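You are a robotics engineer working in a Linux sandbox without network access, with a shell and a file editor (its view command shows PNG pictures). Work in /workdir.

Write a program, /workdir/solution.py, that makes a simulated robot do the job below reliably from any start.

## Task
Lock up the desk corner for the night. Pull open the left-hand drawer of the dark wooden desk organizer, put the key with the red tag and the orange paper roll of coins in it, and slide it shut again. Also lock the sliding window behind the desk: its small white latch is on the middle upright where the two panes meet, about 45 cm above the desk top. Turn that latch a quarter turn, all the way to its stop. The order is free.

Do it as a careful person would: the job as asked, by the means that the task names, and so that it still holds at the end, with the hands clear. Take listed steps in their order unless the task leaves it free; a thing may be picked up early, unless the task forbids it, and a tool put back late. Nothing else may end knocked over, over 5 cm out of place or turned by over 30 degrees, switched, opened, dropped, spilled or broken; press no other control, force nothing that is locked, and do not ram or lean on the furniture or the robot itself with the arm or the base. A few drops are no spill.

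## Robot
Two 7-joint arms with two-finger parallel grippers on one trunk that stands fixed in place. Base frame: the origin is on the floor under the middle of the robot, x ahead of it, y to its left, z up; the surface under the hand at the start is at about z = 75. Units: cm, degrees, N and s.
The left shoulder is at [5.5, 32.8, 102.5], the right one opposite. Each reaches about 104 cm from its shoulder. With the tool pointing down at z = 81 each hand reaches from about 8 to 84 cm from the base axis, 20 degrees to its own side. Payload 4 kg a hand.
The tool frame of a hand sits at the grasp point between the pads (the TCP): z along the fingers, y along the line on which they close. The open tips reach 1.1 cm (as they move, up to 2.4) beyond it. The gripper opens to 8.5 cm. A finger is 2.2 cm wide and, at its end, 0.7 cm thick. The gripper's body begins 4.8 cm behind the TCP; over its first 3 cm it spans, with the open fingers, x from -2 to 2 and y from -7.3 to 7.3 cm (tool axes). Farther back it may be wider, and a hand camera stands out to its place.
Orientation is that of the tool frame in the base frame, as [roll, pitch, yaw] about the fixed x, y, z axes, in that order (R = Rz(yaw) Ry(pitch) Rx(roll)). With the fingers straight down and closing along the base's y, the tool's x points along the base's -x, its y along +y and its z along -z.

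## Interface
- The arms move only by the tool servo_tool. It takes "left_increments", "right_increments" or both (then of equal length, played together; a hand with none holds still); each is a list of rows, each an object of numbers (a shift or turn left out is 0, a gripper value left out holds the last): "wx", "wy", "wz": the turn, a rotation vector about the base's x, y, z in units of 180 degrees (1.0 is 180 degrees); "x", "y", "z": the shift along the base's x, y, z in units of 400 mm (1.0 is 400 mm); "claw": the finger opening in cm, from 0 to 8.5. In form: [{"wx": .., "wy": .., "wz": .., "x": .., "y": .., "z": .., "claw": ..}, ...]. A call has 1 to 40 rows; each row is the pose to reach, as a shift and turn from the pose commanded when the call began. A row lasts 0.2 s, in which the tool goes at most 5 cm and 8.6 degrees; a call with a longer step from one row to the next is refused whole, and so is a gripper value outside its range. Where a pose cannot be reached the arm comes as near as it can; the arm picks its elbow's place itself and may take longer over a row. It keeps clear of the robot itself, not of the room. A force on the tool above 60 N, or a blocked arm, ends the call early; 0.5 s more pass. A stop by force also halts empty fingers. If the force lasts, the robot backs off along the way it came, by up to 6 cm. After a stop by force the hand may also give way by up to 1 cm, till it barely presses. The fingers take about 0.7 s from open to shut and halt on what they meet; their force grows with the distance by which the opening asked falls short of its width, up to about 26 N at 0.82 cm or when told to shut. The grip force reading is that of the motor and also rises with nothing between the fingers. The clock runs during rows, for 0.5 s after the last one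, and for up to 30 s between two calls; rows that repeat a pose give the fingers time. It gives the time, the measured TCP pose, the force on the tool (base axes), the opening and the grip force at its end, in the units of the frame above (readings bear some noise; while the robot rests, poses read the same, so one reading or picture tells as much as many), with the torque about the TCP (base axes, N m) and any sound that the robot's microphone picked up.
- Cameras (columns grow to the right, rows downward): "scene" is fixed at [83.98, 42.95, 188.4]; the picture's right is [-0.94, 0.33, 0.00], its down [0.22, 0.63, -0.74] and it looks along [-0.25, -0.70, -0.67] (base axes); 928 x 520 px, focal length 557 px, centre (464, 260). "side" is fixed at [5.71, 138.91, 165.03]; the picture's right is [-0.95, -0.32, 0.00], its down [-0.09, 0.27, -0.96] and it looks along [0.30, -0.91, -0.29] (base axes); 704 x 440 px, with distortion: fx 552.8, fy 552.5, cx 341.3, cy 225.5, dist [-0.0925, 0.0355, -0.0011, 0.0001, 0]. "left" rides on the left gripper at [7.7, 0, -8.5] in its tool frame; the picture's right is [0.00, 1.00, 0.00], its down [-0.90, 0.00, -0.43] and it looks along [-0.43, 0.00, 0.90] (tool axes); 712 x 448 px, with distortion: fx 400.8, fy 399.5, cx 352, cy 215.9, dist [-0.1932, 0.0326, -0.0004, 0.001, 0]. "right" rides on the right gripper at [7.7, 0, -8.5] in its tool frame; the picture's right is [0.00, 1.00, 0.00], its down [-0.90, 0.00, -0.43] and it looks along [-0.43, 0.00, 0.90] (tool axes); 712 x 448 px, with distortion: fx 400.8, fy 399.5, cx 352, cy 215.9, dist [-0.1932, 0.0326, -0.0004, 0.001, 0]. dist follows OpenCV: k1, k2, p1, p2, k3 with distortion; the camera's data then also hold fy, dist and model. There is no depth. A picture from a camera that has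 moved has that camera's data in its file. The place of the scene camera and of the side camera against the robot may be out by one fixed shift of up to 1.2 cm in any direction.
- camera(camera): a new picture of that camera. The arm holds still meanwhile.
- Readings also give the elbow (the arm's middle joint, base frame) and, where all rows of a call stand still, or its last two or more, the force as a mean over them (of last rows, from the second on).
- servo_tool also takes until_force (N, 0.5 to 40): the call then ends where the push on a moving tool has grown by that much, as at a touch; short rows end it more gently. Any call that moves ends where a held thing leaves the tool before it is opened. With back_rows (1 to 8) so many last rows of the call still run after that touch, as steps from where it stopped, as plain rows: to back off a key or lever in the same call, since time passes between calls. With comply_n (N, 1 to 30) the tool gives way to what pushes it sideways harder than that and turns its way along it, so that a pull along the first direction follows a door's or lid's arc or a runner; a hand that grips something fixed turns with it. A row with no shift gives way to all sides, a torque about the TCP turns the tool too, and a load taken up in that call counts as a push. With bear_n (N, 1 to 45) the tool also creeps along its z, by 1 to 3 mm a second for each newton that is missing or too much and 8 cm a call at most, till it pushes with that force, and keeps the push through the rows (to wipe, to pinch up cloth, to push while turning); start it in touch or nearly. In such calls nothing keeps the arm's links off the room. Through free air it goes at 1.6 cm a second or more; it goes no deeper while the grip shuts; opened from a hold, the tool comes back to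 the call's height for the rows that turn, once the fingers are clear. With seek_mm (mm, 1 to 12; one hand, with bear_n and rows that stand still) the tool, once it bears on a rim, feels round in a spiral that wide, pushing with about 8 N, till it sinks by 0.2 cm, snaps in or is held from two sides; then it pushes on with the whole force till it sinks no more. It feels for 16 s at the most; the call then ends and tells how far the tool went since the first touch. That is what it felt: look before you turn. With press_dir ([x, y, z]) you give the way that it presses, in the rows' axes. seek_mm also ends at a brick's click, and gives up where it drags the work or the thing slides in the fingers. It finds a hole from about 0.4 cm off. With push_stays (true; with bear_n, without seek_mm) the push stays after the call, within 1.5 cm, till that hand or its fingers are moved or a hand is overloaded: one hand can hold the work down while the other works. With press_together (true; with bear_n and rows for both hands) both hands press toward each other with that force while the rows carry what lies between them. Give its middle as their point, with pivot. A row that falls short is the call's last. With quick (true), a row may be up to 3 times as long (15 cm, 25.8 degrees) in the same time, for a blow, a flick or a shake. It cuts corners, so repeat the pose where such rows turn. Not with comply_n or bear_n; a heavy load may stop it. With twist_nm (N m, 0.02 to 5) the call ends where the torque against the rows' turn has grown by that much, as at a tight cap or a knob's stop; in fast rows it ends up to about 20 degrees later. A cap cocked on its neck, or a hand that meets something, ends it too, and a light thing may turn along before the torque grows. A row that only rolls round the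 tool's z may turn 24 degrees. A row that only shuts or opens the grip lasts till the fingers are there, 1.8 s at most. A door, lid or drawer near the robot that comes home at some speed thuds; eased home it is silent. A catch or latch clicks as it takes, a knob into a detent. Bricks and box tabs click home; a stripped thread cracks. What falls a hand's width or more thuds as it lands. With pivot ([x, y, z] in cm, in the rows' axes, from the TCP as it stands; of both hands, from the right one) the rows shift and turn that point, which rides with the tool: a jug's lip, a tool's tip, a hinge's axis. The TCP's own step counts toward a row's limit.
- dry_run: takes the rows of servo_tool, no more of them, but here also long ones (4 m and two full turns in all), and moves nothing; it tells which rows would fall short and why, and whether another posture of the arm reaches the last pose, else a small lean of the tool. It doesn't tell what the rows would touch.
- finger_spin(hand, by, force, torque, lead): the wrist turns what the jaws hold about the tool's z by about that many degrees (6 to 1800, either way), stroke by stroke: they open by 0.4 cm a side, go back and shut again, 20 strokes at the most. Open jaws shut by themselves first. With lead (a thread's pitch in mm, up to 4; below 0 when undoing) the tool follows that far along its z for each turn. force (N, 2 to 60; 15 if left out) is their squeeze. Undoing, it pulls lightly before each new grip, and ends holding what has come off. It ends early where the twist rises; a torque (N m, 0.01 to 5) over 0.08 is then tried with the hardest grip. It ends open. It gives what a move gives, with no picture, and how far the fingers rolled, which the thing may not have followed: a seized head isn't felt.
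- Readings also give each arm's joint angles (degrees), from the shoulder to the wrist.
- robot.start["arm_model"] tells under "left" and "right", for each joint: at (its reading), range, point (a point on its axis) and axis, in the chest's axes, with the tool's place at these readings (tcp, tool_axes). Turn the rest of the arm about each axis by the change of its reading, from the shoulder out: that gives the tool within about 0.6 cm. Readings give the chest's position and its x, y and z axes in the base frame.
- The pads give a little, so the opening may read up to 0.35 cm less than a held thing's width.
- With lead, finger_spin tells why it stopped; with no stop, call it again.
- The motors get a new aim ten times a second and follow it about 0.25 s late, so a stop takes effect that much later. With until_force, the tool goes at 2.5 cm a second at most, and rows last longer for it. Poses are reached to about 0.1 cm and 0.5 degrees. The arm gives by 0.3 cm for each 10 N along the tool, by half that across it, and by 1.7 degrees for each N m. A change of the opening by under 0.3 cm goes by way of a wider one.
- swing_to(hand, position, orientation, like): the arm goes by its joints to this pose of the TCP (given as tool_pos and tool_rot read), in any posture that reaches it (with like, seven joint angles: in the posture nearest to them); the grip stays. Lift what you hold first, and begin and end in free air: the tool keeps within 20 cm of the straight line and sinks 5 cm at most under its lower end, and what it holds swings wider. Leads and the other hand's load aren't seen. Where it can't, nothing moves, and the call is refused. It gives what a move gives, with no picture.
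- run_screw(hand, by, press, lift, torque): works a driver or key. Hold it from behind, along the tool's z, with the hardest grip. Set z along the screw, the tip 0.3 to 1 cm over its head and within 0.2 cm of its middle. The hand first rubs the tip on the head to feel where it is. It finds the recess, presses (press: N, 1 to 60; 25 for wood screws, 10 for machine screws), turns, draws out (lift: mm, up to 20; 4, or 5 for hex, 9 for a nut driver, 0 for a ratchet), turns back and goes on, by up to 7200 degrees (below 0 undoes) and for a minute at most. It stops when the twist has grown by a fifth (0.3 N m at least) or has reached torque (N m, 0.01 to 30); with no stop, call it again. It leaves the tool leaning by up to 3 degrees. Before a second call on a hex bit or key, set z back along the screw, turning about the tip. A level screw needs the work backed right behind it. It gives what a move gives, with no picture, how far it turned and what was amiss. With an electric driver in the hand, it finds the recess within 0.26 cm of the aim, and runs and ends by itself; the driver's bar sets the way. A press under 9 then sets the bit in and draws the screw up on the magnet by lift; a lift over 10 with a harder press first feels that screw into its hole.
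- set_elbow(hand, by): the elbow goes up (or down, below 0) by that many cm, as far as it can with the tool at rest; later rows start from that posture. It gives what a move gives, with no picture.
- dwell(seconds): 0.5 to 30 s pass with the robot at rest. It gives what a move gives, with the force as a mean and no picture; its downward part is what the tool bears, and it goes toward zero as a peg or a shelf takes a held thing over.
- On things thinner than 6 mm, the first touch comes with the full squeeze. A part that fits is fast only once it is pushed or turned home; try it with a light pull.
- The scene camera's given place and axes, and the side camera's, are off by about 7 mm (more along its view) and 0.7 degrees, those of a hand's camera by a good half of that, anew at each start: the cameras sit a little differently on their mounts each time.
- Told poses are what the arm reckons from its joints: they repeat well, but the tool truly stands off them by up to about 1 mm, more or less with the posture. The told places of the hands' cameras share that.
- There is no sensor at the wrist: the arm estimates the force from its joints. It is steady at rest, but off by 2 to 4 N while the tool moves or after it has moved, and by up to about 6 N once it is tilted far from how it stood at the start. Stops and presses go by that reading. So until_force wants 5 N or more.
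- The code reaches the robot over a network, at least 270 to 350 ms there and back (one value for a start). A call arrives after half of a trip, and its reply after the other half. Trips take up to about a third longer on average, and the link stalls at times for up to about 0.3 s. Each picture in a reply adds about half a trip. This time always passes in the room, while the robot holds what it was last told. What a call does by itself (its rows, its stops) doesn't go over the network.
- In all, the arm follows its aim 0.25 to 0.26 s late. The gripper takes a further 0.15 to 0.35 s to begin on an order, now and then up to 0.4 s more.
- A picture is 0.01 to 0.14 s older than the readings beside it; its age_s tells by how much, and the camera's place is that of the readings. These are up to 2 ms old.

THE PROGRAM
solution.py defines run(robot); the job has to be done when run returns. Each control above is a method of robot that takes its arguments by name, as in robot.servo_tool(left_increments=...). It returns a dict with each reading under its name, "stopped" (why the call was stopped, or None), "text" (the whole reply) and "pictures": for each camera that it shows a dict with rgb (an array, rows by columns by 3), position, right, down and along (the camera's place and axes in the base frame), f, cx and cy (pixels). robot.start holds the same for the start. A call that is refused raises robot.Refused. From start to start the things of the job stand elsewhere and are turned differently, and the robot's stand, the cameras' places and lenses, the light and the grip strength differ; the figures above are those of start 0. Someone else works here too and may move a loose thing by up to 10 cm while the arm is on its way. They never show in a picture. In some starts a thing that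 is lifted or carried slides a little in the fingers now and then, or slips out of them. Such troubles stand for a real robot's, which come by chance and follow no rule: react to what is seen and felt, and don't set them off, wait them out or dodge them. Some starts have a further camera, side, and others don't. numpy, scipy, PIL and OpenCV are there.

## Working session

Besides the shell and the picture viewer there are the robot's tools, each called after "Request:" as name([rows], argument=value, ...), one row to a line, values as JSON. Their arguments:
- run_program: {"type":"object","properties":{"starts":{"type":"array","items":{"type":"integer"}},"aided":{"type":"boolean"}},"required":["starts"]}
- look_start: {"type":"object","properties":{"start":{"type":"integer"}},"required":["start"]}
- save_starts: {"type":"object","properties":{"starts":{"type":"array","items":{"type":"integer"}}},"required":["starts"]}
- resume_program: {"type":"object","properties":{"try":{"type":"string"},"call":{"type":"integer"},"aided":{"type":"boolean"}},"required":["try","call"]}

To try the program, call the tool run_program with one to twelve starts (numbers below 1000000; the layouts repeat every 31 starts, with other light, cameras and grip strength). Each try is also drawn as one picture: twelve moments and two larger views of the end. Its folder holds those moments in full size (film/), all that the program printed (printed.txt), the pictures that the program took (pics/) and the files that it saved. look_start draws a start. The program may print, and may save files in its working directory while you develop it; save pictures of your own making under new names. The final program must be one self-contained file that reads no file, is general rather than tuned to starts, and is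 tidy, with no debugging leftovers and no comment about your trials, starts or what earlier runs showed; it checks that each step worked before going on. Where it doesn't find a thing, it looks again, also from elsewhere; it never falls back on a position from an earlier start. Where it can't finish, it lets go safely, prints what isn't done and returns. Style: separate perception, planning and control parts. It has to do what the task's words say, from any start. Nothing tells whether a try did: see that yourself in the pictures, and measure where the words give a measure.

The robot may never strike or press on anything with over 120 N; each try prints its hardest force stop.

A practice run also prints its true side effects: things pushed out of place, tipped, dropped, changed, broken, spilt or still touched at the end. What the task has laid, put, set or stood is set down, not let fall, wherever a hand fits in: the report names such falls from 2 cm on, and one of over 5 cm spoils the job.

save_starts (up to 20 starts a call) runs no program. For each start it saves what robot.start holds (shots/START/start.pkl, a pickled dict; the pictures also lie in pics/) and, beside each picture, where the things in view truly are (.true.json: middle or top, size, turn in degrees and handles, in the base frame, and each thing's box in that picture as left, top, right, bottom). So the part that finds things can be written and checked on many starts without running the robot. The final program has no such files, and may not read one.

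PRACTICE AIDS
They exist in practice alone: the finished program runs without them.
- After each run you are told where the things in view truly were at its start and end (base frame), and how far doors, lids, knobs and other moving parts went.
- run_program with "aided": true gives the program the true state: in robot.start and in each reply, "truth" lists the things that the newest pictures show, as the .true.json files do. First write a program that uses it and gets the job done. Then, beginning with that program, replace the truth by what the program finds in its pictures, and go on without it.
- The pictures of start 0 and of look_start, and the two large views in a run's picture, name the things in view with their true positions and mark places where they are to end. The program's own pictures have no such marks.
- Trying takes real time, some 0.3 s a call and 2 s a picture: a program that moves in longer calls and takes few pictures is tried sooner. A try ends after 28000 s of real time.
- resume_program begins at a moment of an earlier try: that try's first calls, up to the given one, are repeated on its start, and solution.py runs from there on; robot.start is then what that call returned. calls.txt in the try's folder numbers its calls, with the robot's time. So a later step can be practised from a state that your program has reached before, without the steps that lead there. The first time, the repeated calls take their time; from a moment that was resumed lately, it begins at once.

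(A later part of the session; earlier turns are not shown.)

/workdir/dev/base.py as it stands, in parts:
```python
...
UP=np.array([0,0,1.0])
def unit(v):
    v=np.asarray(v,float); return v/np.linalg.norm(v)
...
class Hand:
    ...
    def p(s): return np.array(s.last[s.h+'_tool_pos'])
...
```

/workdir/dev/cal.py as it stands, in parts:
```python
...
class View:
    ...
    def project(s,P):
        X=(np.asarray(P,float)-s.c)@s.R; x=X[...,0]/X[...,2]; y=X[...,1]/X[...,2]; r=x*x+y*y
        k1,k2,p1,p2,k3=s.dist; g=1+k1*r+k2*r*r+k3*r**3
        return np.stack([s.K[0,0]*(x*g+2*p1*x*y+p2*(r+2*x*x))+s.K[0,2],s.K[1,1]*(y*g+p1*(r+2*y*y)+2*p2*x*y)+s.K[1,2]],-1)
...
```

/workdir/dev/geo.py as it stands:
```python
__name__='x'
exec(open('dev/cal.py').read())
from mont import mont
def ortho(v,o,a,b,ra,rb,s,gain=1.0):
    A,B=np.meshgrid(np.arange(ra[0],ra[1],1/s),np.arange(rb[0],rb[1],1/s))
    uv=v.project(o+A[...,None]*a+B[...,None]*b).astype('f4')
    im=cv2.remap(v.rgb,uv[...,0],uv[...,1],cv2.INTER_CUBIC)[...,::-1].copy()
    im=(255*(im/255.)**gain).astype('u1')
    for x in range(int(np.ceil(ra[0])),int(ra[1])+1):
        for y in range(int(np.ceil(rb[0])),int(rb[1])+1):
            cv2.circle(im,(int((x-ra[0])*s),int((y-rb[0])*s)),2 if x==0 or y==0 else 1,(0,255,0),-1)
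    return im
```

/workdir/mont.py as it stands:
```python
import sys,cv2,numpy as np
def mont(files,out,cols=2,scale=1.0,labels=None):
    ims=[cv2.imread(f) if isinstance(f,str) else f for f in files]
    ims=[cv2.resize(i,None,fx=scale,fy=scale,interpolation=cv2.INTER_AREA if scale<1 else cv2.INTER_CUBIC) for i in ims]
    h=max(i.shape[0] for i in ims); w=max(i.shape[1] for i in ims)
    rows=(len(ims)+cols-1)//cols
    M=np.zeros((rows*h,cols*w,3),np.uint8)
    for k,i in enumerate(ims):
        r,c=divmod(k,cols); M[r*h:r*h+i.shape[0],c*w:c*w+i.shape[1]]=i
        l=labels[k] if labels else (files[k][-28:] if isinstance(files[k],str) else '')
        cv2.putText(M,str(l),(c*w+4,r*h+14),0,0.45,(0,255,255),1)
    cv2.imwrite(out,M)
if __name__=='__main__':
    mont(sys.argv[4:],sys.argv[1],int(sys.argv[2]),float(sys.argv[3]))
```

```bash
cd /workdir; cat > dev/data.py <<'E'
import json,glob,pickle,os,cv2,numpy as np
def starts(): return sorted(int(d) for d in os.listdir('shots'))
def truth(i):
    T={}
    for f in glob.glob(f'shots/{i}/pics/*.true.json'):
        for t in json.load(open(f))['things']: T[t['name']]=t
    return T
def start(i): return pickle.load(open(f'shots/{i}/start.pkl','rb'))
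def load(f):
    d=json.load(open(f[:-4]+'.json')); d['rgb']=cv2.imread(f)[...,::-1].copy(); return d
E
python3 - <<'E'
import sys; sys.path[:0]=['.','dev']
from data import *
from mont import mont
S=starts()
for i in S[20:]:
    s=start(i); T=truth(i); P=s['pictures']
    print(i,i%31,list(P),T['desk organizer']['centre'],T['coin roll']['centre'],T['ignition key']['centre'],P['scene']['position'],P['scene']['f'],P['right']['f'],s['right_joint angles'][:3])
mont([f'shots/{i}/pics/000_right.png' for i in S],'tmp/a.png',8,0.33,S)
E
```

```text
31 0 ['scene', 'right', 'left', 'side'] [58.8, -33.8, 79.8] [62.9, -23.9, 85.2] [75.0, -15.5, 84.4] [ 63.47  47.12 188.5 ] 396.6 400.8 [-109.3, -21.2, -77.0]
32 1 ['scene', 'right', 'left', 'side'] [58.8, -33.8, 79.8] [57.0, -28.1, 85.2] [75.0, -15.5, 84.4] [ 74.74   9.85 209.91] 483.7 400.8 [-109.4, -21.4, -76.8]
33 2 ['scene', 'right', 'left', 'side'] [62.4, -30.3, 79.8] [62.6, -22.7, 85.2] [78.6, -11.9, 84.4] [ 72.96   0.93 212.47] 515.8 400.8 [80.3, -7.3, 74.0]
34 3 ['scene', 'right', 'left', 'side'] [12.7, -70.5, 79.8] [25.7, -67.1, 85.2] [37.1, -69.0, 84.4] [ 93.48  22.54 183.4 ] 513.8 400.8 [-99.9, 5.2, -30.3]
35 4 ['scene', 'right', 'left', 'side'] [51.8, -40.9, 79.8] [58.4, -29.3, 85.2] [68.0, -22.6, 84.4] [ 54.48   3.44 214.07] 510.3 400.8 [-63.5, 35.6, -110.6]
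36 5 ['scene', 'right', 'left', 'side'] [58.8, -33.8, 79.8] [62.0, -28.1, 85.2] [75.0, -15.5, 84.4] [ 80.71 -26.08 214.76] 611.9 400.8 [80.3, -7.3, 74.0]Traceback (most recent call last):
  File "<stdin>", line 7, in <module>
KeyError: 'desk organizer'
```

View /workdir/tmp/a.png

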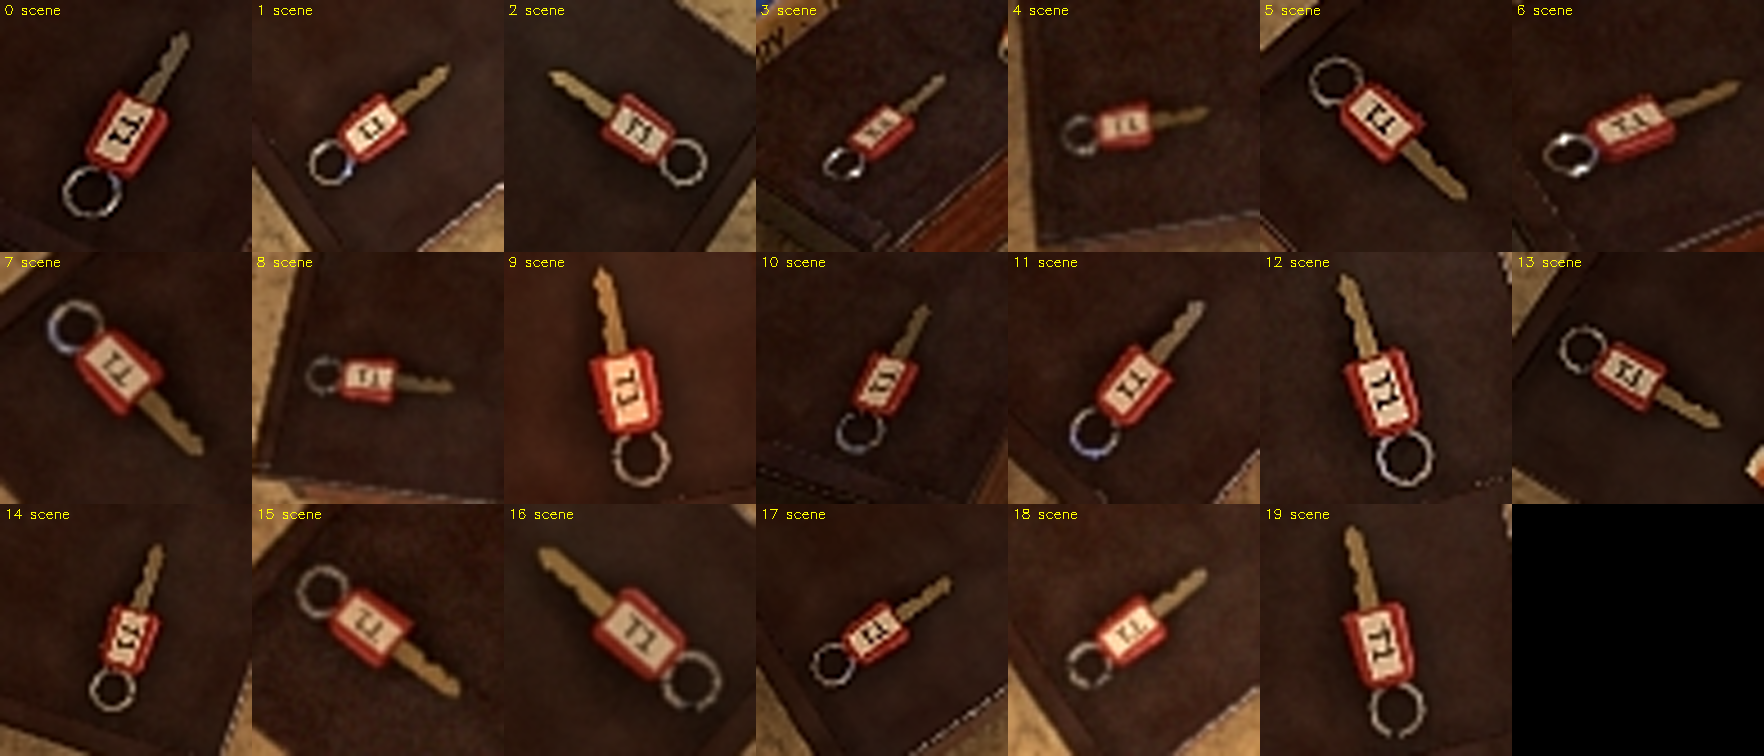

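```bash
cd /workdir; python3 - <<'E'
import sys; sys.path[:0]=['.','dev']
from data import *
from mont import mont
S=starts()
for i in S[26:]:
    s=start(i); T=truth(i); P=s['pictures']
    print(i,i%31,len(P),T['stamp drawer']['centre'],P['scene']['position'],P['scene']['f'],s['right_tool_pos'],s['right_joint angles'][:3])
mont([f'shots/{i}/pics/000_right.png' for i in S],'tmp/a.png',8,0.33,S)
mont([f'shots/{i}/pics/000_scene.png' for i in S[20:]],'tmp/b.png',5,0.4,S[20:])
E
```

```text
37 6 4 [27.8, -67.7, 78.2] [-56.46 -33.11 208.5 ] 714.3 [37.38, -33.53, 112.93] [80.8, -7.4, 74.2]
38 7 4 [67.5, -21.1, 78.2] [ 84.54  -3.73 211.71] 629.5 [37.36, -33.57, 112.9] [112.5, -37.2, 63.7]
39 8 4 [67.5, -21.1, 78.2] [ 74.73  -1.52 213.23] 565.8 [37.34, -33.55, 112.91] [-63.4, 35.6, -110.6]
40 9 4 [67.5, -21.1, 78.2] [ 81.3    8.87 209.02] 574.8 [37.38, -33.57, 112.95] [-70.5, 25.0, -101.5]
41 10 4 [60.4, -28.2, 78.2] [ 54.     7.16 212.83] 507.0 [37.29, -33.57, 112.89] [-70.5, 25.0, -101.5]
42 11 4 [67.5, -21.1, 78.2] [ 55.01  12.03 210.28] 484.9 [37.32, -33.48, 112.92] [-109.4, -21.5, -76.7]
43 12 4 [67.5, -21.1, 78.2] [ 95.83 -19.32 210.27] 614.0 [37.38, -33.55, 112.93] [-107.7, -17.3, -80.8]
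44 13 4 [60.4, -28.2, 78.2] [ 41.62  77.66 205.97] 714.3 [37.35, -33.56, 112.93] [80.3, -7.3, 74.0]
45 14 4 [67.5, -21.1, 78.2] [ 89.14 -14.93 212.18] 607.5 [37.39, -33.59, 112.92] [-107.7, -17.3, -80.7]
46 15 4 [67.5, -21.1, 78.2] [ 85.63  -7.23 212.1 ] 618.7 [37.37, -33.46, 112.88] [-107.6, -17.4, -80.8]
47 16 4 [67.5, -21.1, 78.2] [ 94.37  -3.4  208.63] 617.2 [37.34, -33.53, 112.95] [-70.5, 25.0, -101.5]
48 17 4 [60.4, -28.2, 78.2] [ 69.58  37.67 195.61] 580.9 [37.36, -33.54, 112.92] [-70.5, 25.0, -101.5]
49 18 4 [67.5, -21.1, 78.2] [ 67.21  12.7  209.78] 397.2 [37.36, -33.57, 112.93] [-107.7, -17.3, -80.8]
50 19 4 [67.5, -21.1, 78.2] [ 81.87  -2.01 211.98] 643.6 [37.39, -33.52, 112.9] [-107.6, -17.3, -80.7]
62 0 4 [67.5, -21.1, 78.2] [ 78.3   -0.27 212.32] 610.8 [37.39, -33.5, 112.94] [-109.3, -21.2, -77.0]
63 1 4 [67.5, -21.1, 78.2] [ 74.24  -7.25 214.42] 623.2 [37.41, -33.52, 112.92] [-109.4, -21.6, -76.7]
64 2 4 [71.0, -17.6, 78.2] [ 67.05 -36.19 214.88] 474.0 [37.41, -33.54, 112.9] [-107.7, -17.3, -80.8]
65 3 4 [27.8, -67.7, 78.2] [ 64.96  23.65 203.62] 632.0 [16.33, -65.57, 112.96] [-99.0, 5.1, -29.2]
66 4 4 [60.4, -28.2, 78.2] [-46.81 -91.97 183.96] 714.3 [37.35, -33.52, 112.94] [80.4, -7.3, 74.0]
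67 5 4 [67.5, -21.1, 78.2] [ 65.62   7.57 211.73] 543.2 [37.34, -33.57, 112.92] [80.3, -7.3, 74.0]
68 6 4 [27.8, -67.7, 78.2] [ 63.01  19.03 207.78] 617.1 [16.38, -65.56, 112.96] [-99.9, 5.2, -30.3]
69 7 4 [67.5, -21.1, 78.2] [ 85.7   -8.35 212.28] 616.3 [37.36, -33.55, 112.95] [-109.4, -21.5, -76.6]
70 8 4 [67.5, -21.1, 78.2] [ 94.15  -5.62 209.15] 614.6 [37.36, -33.51, 112.93] [-109.4, -21.5, -76.7]
71 9 4 [67.5, -21.1, 78.2] [ 54.12  17.23 208.16] 487.3 [37.41, -33.57, 112.98] [-109.3, -21.2, -77.0]
72 10 4 [60.4, -28.2, 78.2] [ 38.86  50.63 182.64] 540.7 [37.36, -33.59, 112.9] [-107.7, -17.3, -80.8]
73 11 4 [67.5, -21.1, 78.2] [ 43.94  -8.42 214.61] 434.4 [37.35, -33.56, 112.93] [-63.4, 35.6, -110.6]
74 12 4 [67.5, -21.1, 78.2] [ -3.29 -92.86 162.36] 686.6 [37.38, -33.6, 113.0] [-109.4, -21.4, -76.7]
75 13 4 [60.4, -28.2, 78.2] [ 89.65  -5.35 210.94] 617.5 [37.35, -33.53, 112.93] [80.3, -7.3, 74.0]
76 14 4 [67.5, -21.1, 78.2] [ 23.71 -15.07 210.44] 585.4 [37.37, -33.55, 112.94] [-63.4, 35.6, -110.6]
77 15 4 [67.5, -21.1, 78.2] [ 79.67   6.68 210.08] 571.2 [37.36, -33.56, 112.91] [-63.4, 35.6, -110.6]
78 16 4 [67.5, -21.1, 78.2] [ 74.16  49.29 185.08] 451.6 [37.38, -33.54, 112.96] [-107.7, -17.3, -80.8]
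79 17 4 [60.4, -28.2, 78.2] [ 26.13 -23.52 213.98] 640.8 [37.33, -33.57, 112.91] [80.3, -7.3, 73.9]
80 18 4 [67.5, -21.1, 78.2] [ 58.72  -4.61 215.07] 496.3 [37.41, -33.55, 113.0] [-70.5, 24.9, -101.6]
81 19 4 [67.5, -21.1, 78.2] [ 81.17   8.41 209.19] 576.9 [37.38, -33.55, 112.95] [112.5, -37.2, 63.7]
```

View /workdir/tmp/a.png

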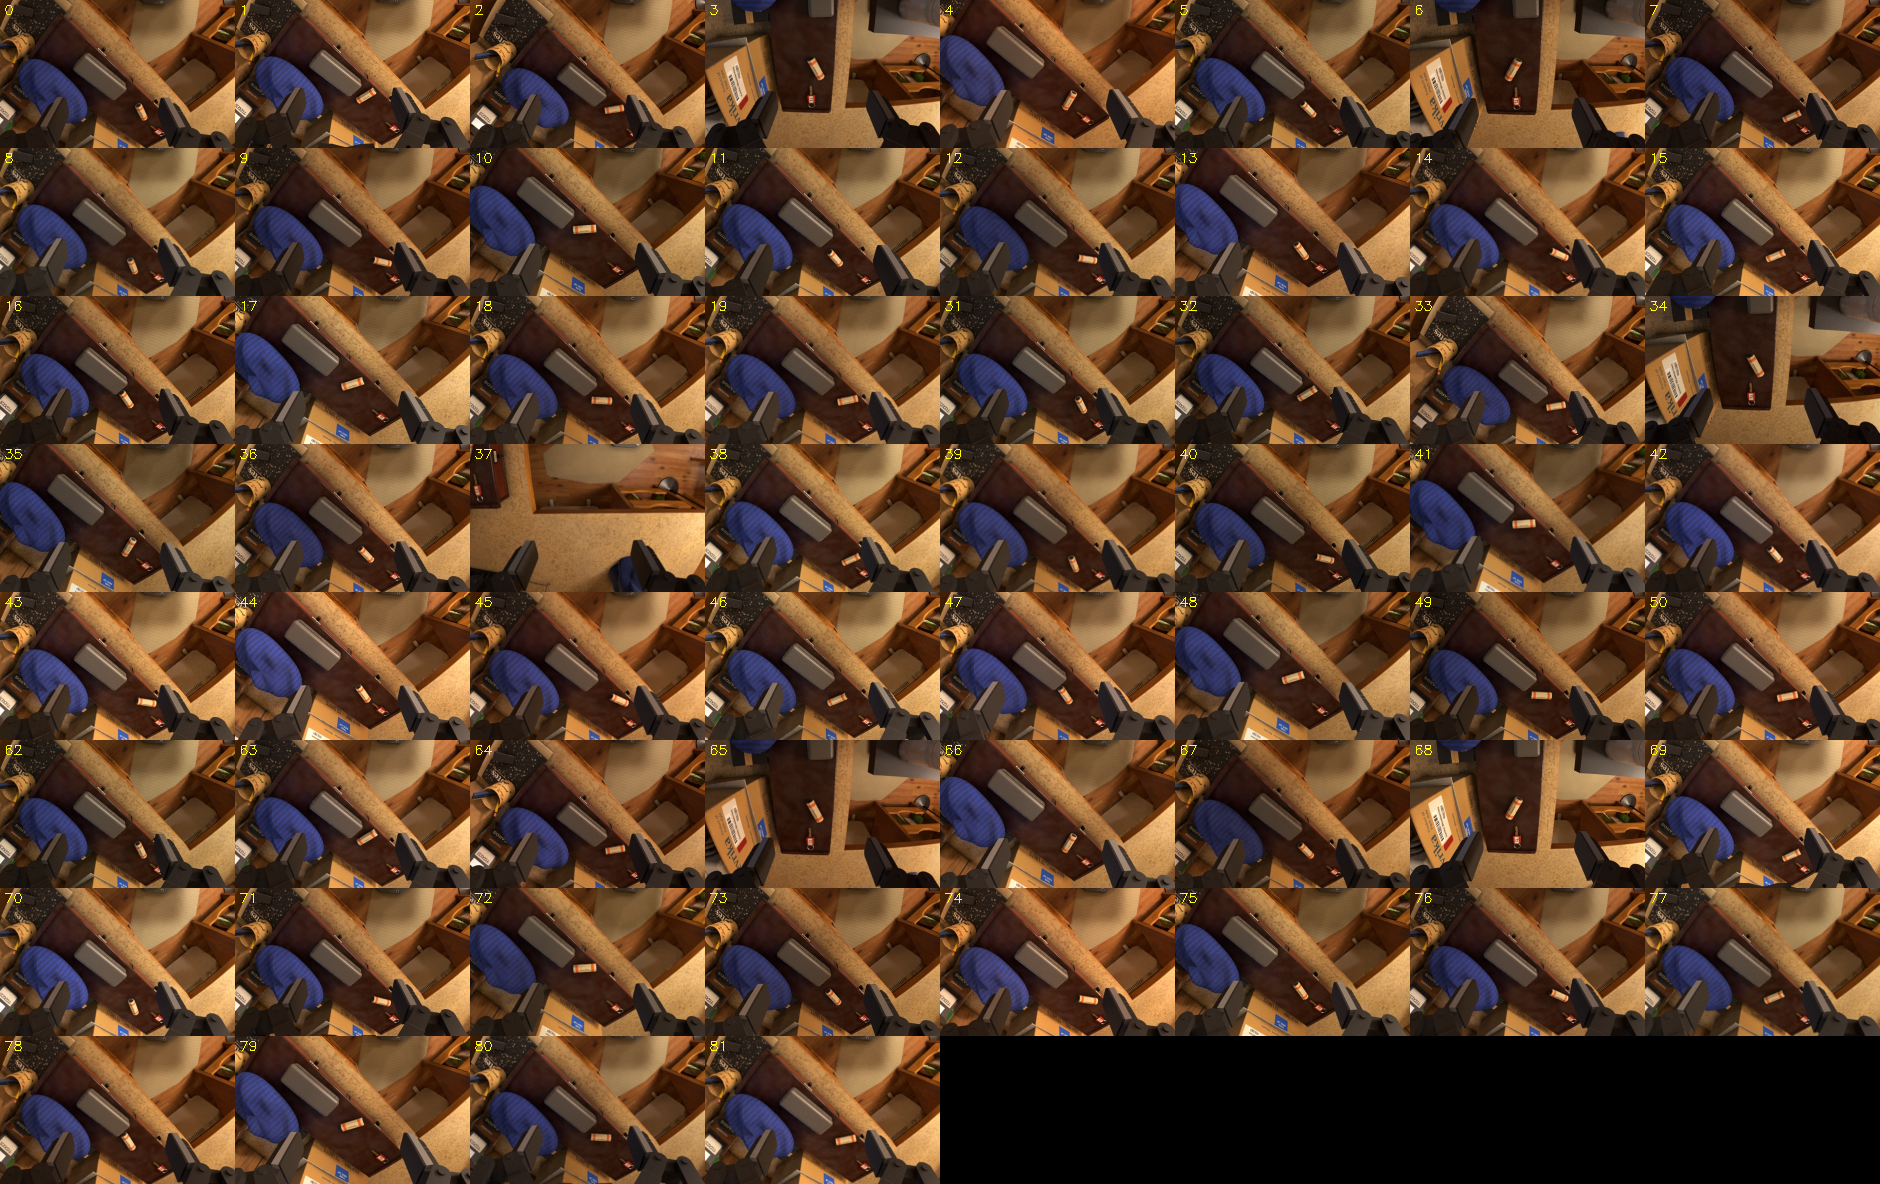

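View /workdir/tmp/b.png

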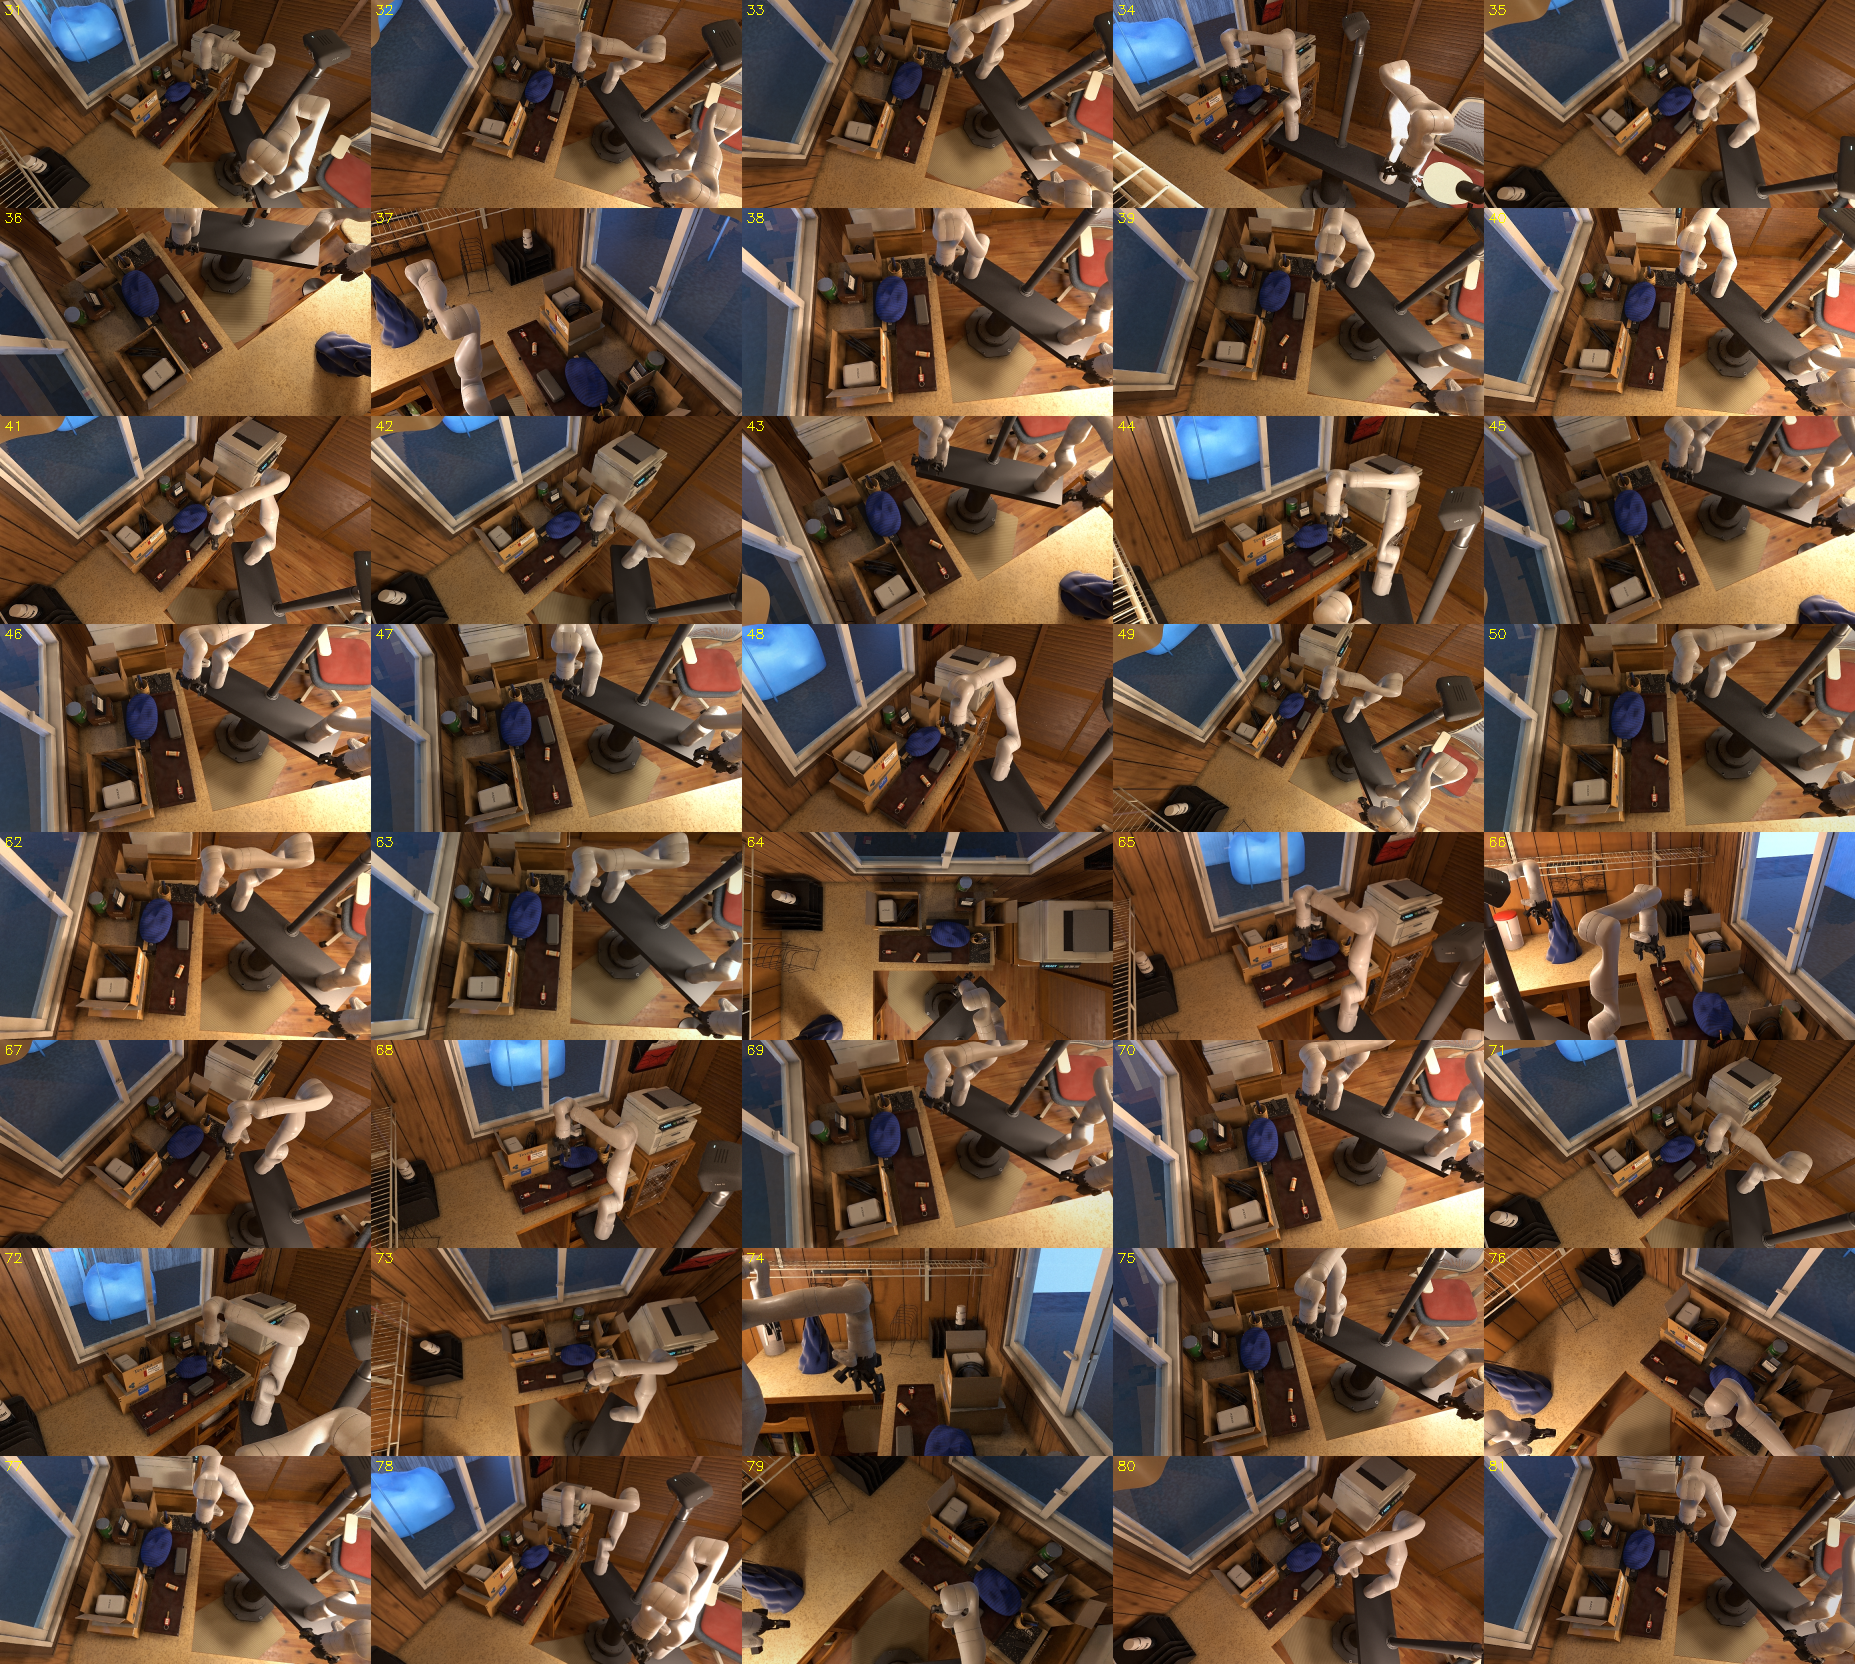

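```bash
cd /workdir; cat > dev/stat.py <<'E'
import sys; sys.path[:0]=['.','dev']
exec(open('dev/geo.py').read())
from data import *
os.rename('dev/stat.py','dev/colstat.py') if False else None
rows={}
for i in starts():
    s=start(i); T=truth(i); d=T['stamp drawer']; kn=np.array(d['handles'][0]); kn[2]=0; n=unit(d['axis']); r=np.cross(UP,n)
    ro=T['coin roll']; c=np.array(ro['centre']); a=np.array([np.cos(np.radians(ro['yaw'])),np.sin(np.radians(ro['yaw'])),0])
    for cam in ('scene','right'):
        v=View(s['pictures'][cam])
        def samp(P):
            uv=v.project(P).reshape(-1,2); ok=(uv>0).all(1)&(uv[:,0]<v.rgb.shape[1]-1)&(uv[:,1]<v.rgb.shape[0]-1)
            return v.rgb[uv[ok,1].round().astype(int),uv[ok,0].round().astype(int)].astype(float)
        def grid(r0,r1,n0,n1,z,st=0.5):
            A,B=np.meshgrid(np.arange(r0,r1,st),np.arange(n0,n1,st)); return kn+A[...,None]*r+B[...,None]*n+UP*z
        top=samp(grid(-12,14,-17,-2,84)); desk=samp(grid(-35,-25,-10,0,75))
        if len(top)<300: continue
        rows.setdefault((cam,'top'),[]).append(np.median(top,0))
        if len(desk)>50: rows.setdefault((cam,'desk'),[]).append(np.median(desk,0))
        k=samp(grid(-13,-7,-10,-4,84.6,0.1)); red=(k[:,0]-k[:,1]); rows.setdefault((cam,'tag'),[]).append(np.median(k[red>=np.percentile(red,93)],0))
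        A,B=np.meshgrid(np.arange(-3.5,3.5,.1),np.arange(-1,1,.1)); k=samp(c+A[...,None]*a+B[...,None]*np.cross(UP,a)+UP*0.5)
        red=(k[:,0]-k[:,1]); rows.setdefault((cam,'band'),[]).append(np.median(k[red>=np.percentile(red,88)],0))
        rows.setdefault((cam,'cream'),[]).append(np.median(k[k[:,1]>=np.percentile(k[:,1],50)],0))
for k,x in rows.items():
    x=np.array(x); p=lambda a:np.percentile(a,[0,5,50,95,100])
    print(k,len(x),'R',p(x[:,0]),'G/R',p(x[:,1]/x[:,0]),'B/R',p(x[:,2]/x[:,0]),'hue',p(60*(x[:,1]-x[:,2])/(x[:,0]-x[:,1:].min(1))).round())
E
mv dev/stat.py dev/colstat.py; python3 dev/colstat.py
```

```text
('scene', 'top') 60 R [35.   38.95 45.   57.05 59.  ] G/R [0.46 0.47 0.53 0.58 0.63] B/R [0.22 0.27 0.34 0.42 0.44] hue [11. 13. 18. 20. 21.]
('scene', 'tag') 60 R [ 86.   102.75 127.   160.1  176.  ] G/R [0.2  0.25 0.33 0.41 0.46] B/R [0.07 0.14 0.21 0.31 0.34] hue [ 4.  6.  9. 11. 13.]
('scene', 'band') 60 R [ 44.   122.75 166.   199.35 211.  ] G/R [0.38 0.42 0.47 0.62 0.78] B/R [0.12 0.13 0.19 0.38 0.55] hue [15. 17. 20. 24. 31.]
('scene', 'cream') 60 R [ 36.    41.95 169.   213.35 245.  ] G/R [0.47 0.54 0.73 0.81 0.84] B/R [0.25 0.29 0.49 0.56 0.62] hue [14. 16. 29. 35. 36.]
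('right', 'top') 60 R [43. 46. 54. 64. 65.] G/R [0.46 0.47 0.51 0.53 0.54] B/R [0.24 0.24 0.3  0.33 0.35] hue [15. 16. 18. 19. 20.]
('right', 'desk') 60 R [ 24.    25.98  33.5  155.05 176.  ] G/R [0.61 0.68 0.79 0.84 0.87] B/R [0.34 0.38 0.69 0.84 0.87] hue [-10.  -9.  13.  32.  32.]
('right', 'tag') 60 R [133.   137.95 160.5  184.1  193.  ] G/R [0.22 0.23 0.26 0.28 0.29] B/R [0.11 0.13 0.17 0.2  0.21] hue [5. 5. 6. 7. 8.]
('right', 'band') 60 R [177.5 186.8 218.  242.3 251. ] G/R [0.38 0.41 0.44 0.49 0.54] B/R [0.11 0.13 0.15 0.21 0.25] hue [18. 18. 20. 22. 23.]
('right', 'cream') 60 R [171.   185.   222.   254.05 255.  ] G/R [0.71 0.73 0.79 0.83 0.87] B/R [0.46 0.48 0.53 0.58 0.62] hue [27. 29. 33. 36. 40.]
('scene', 'desk') 56 R [ 42.5  133.25 156.   195.75 205.  ] G/R [0.47 0.68 0.72 0.75 0.77] B/R [0.24 0.38 0.41 0.45 0.47] hue [18. 29. 31. 34. 34.]
```

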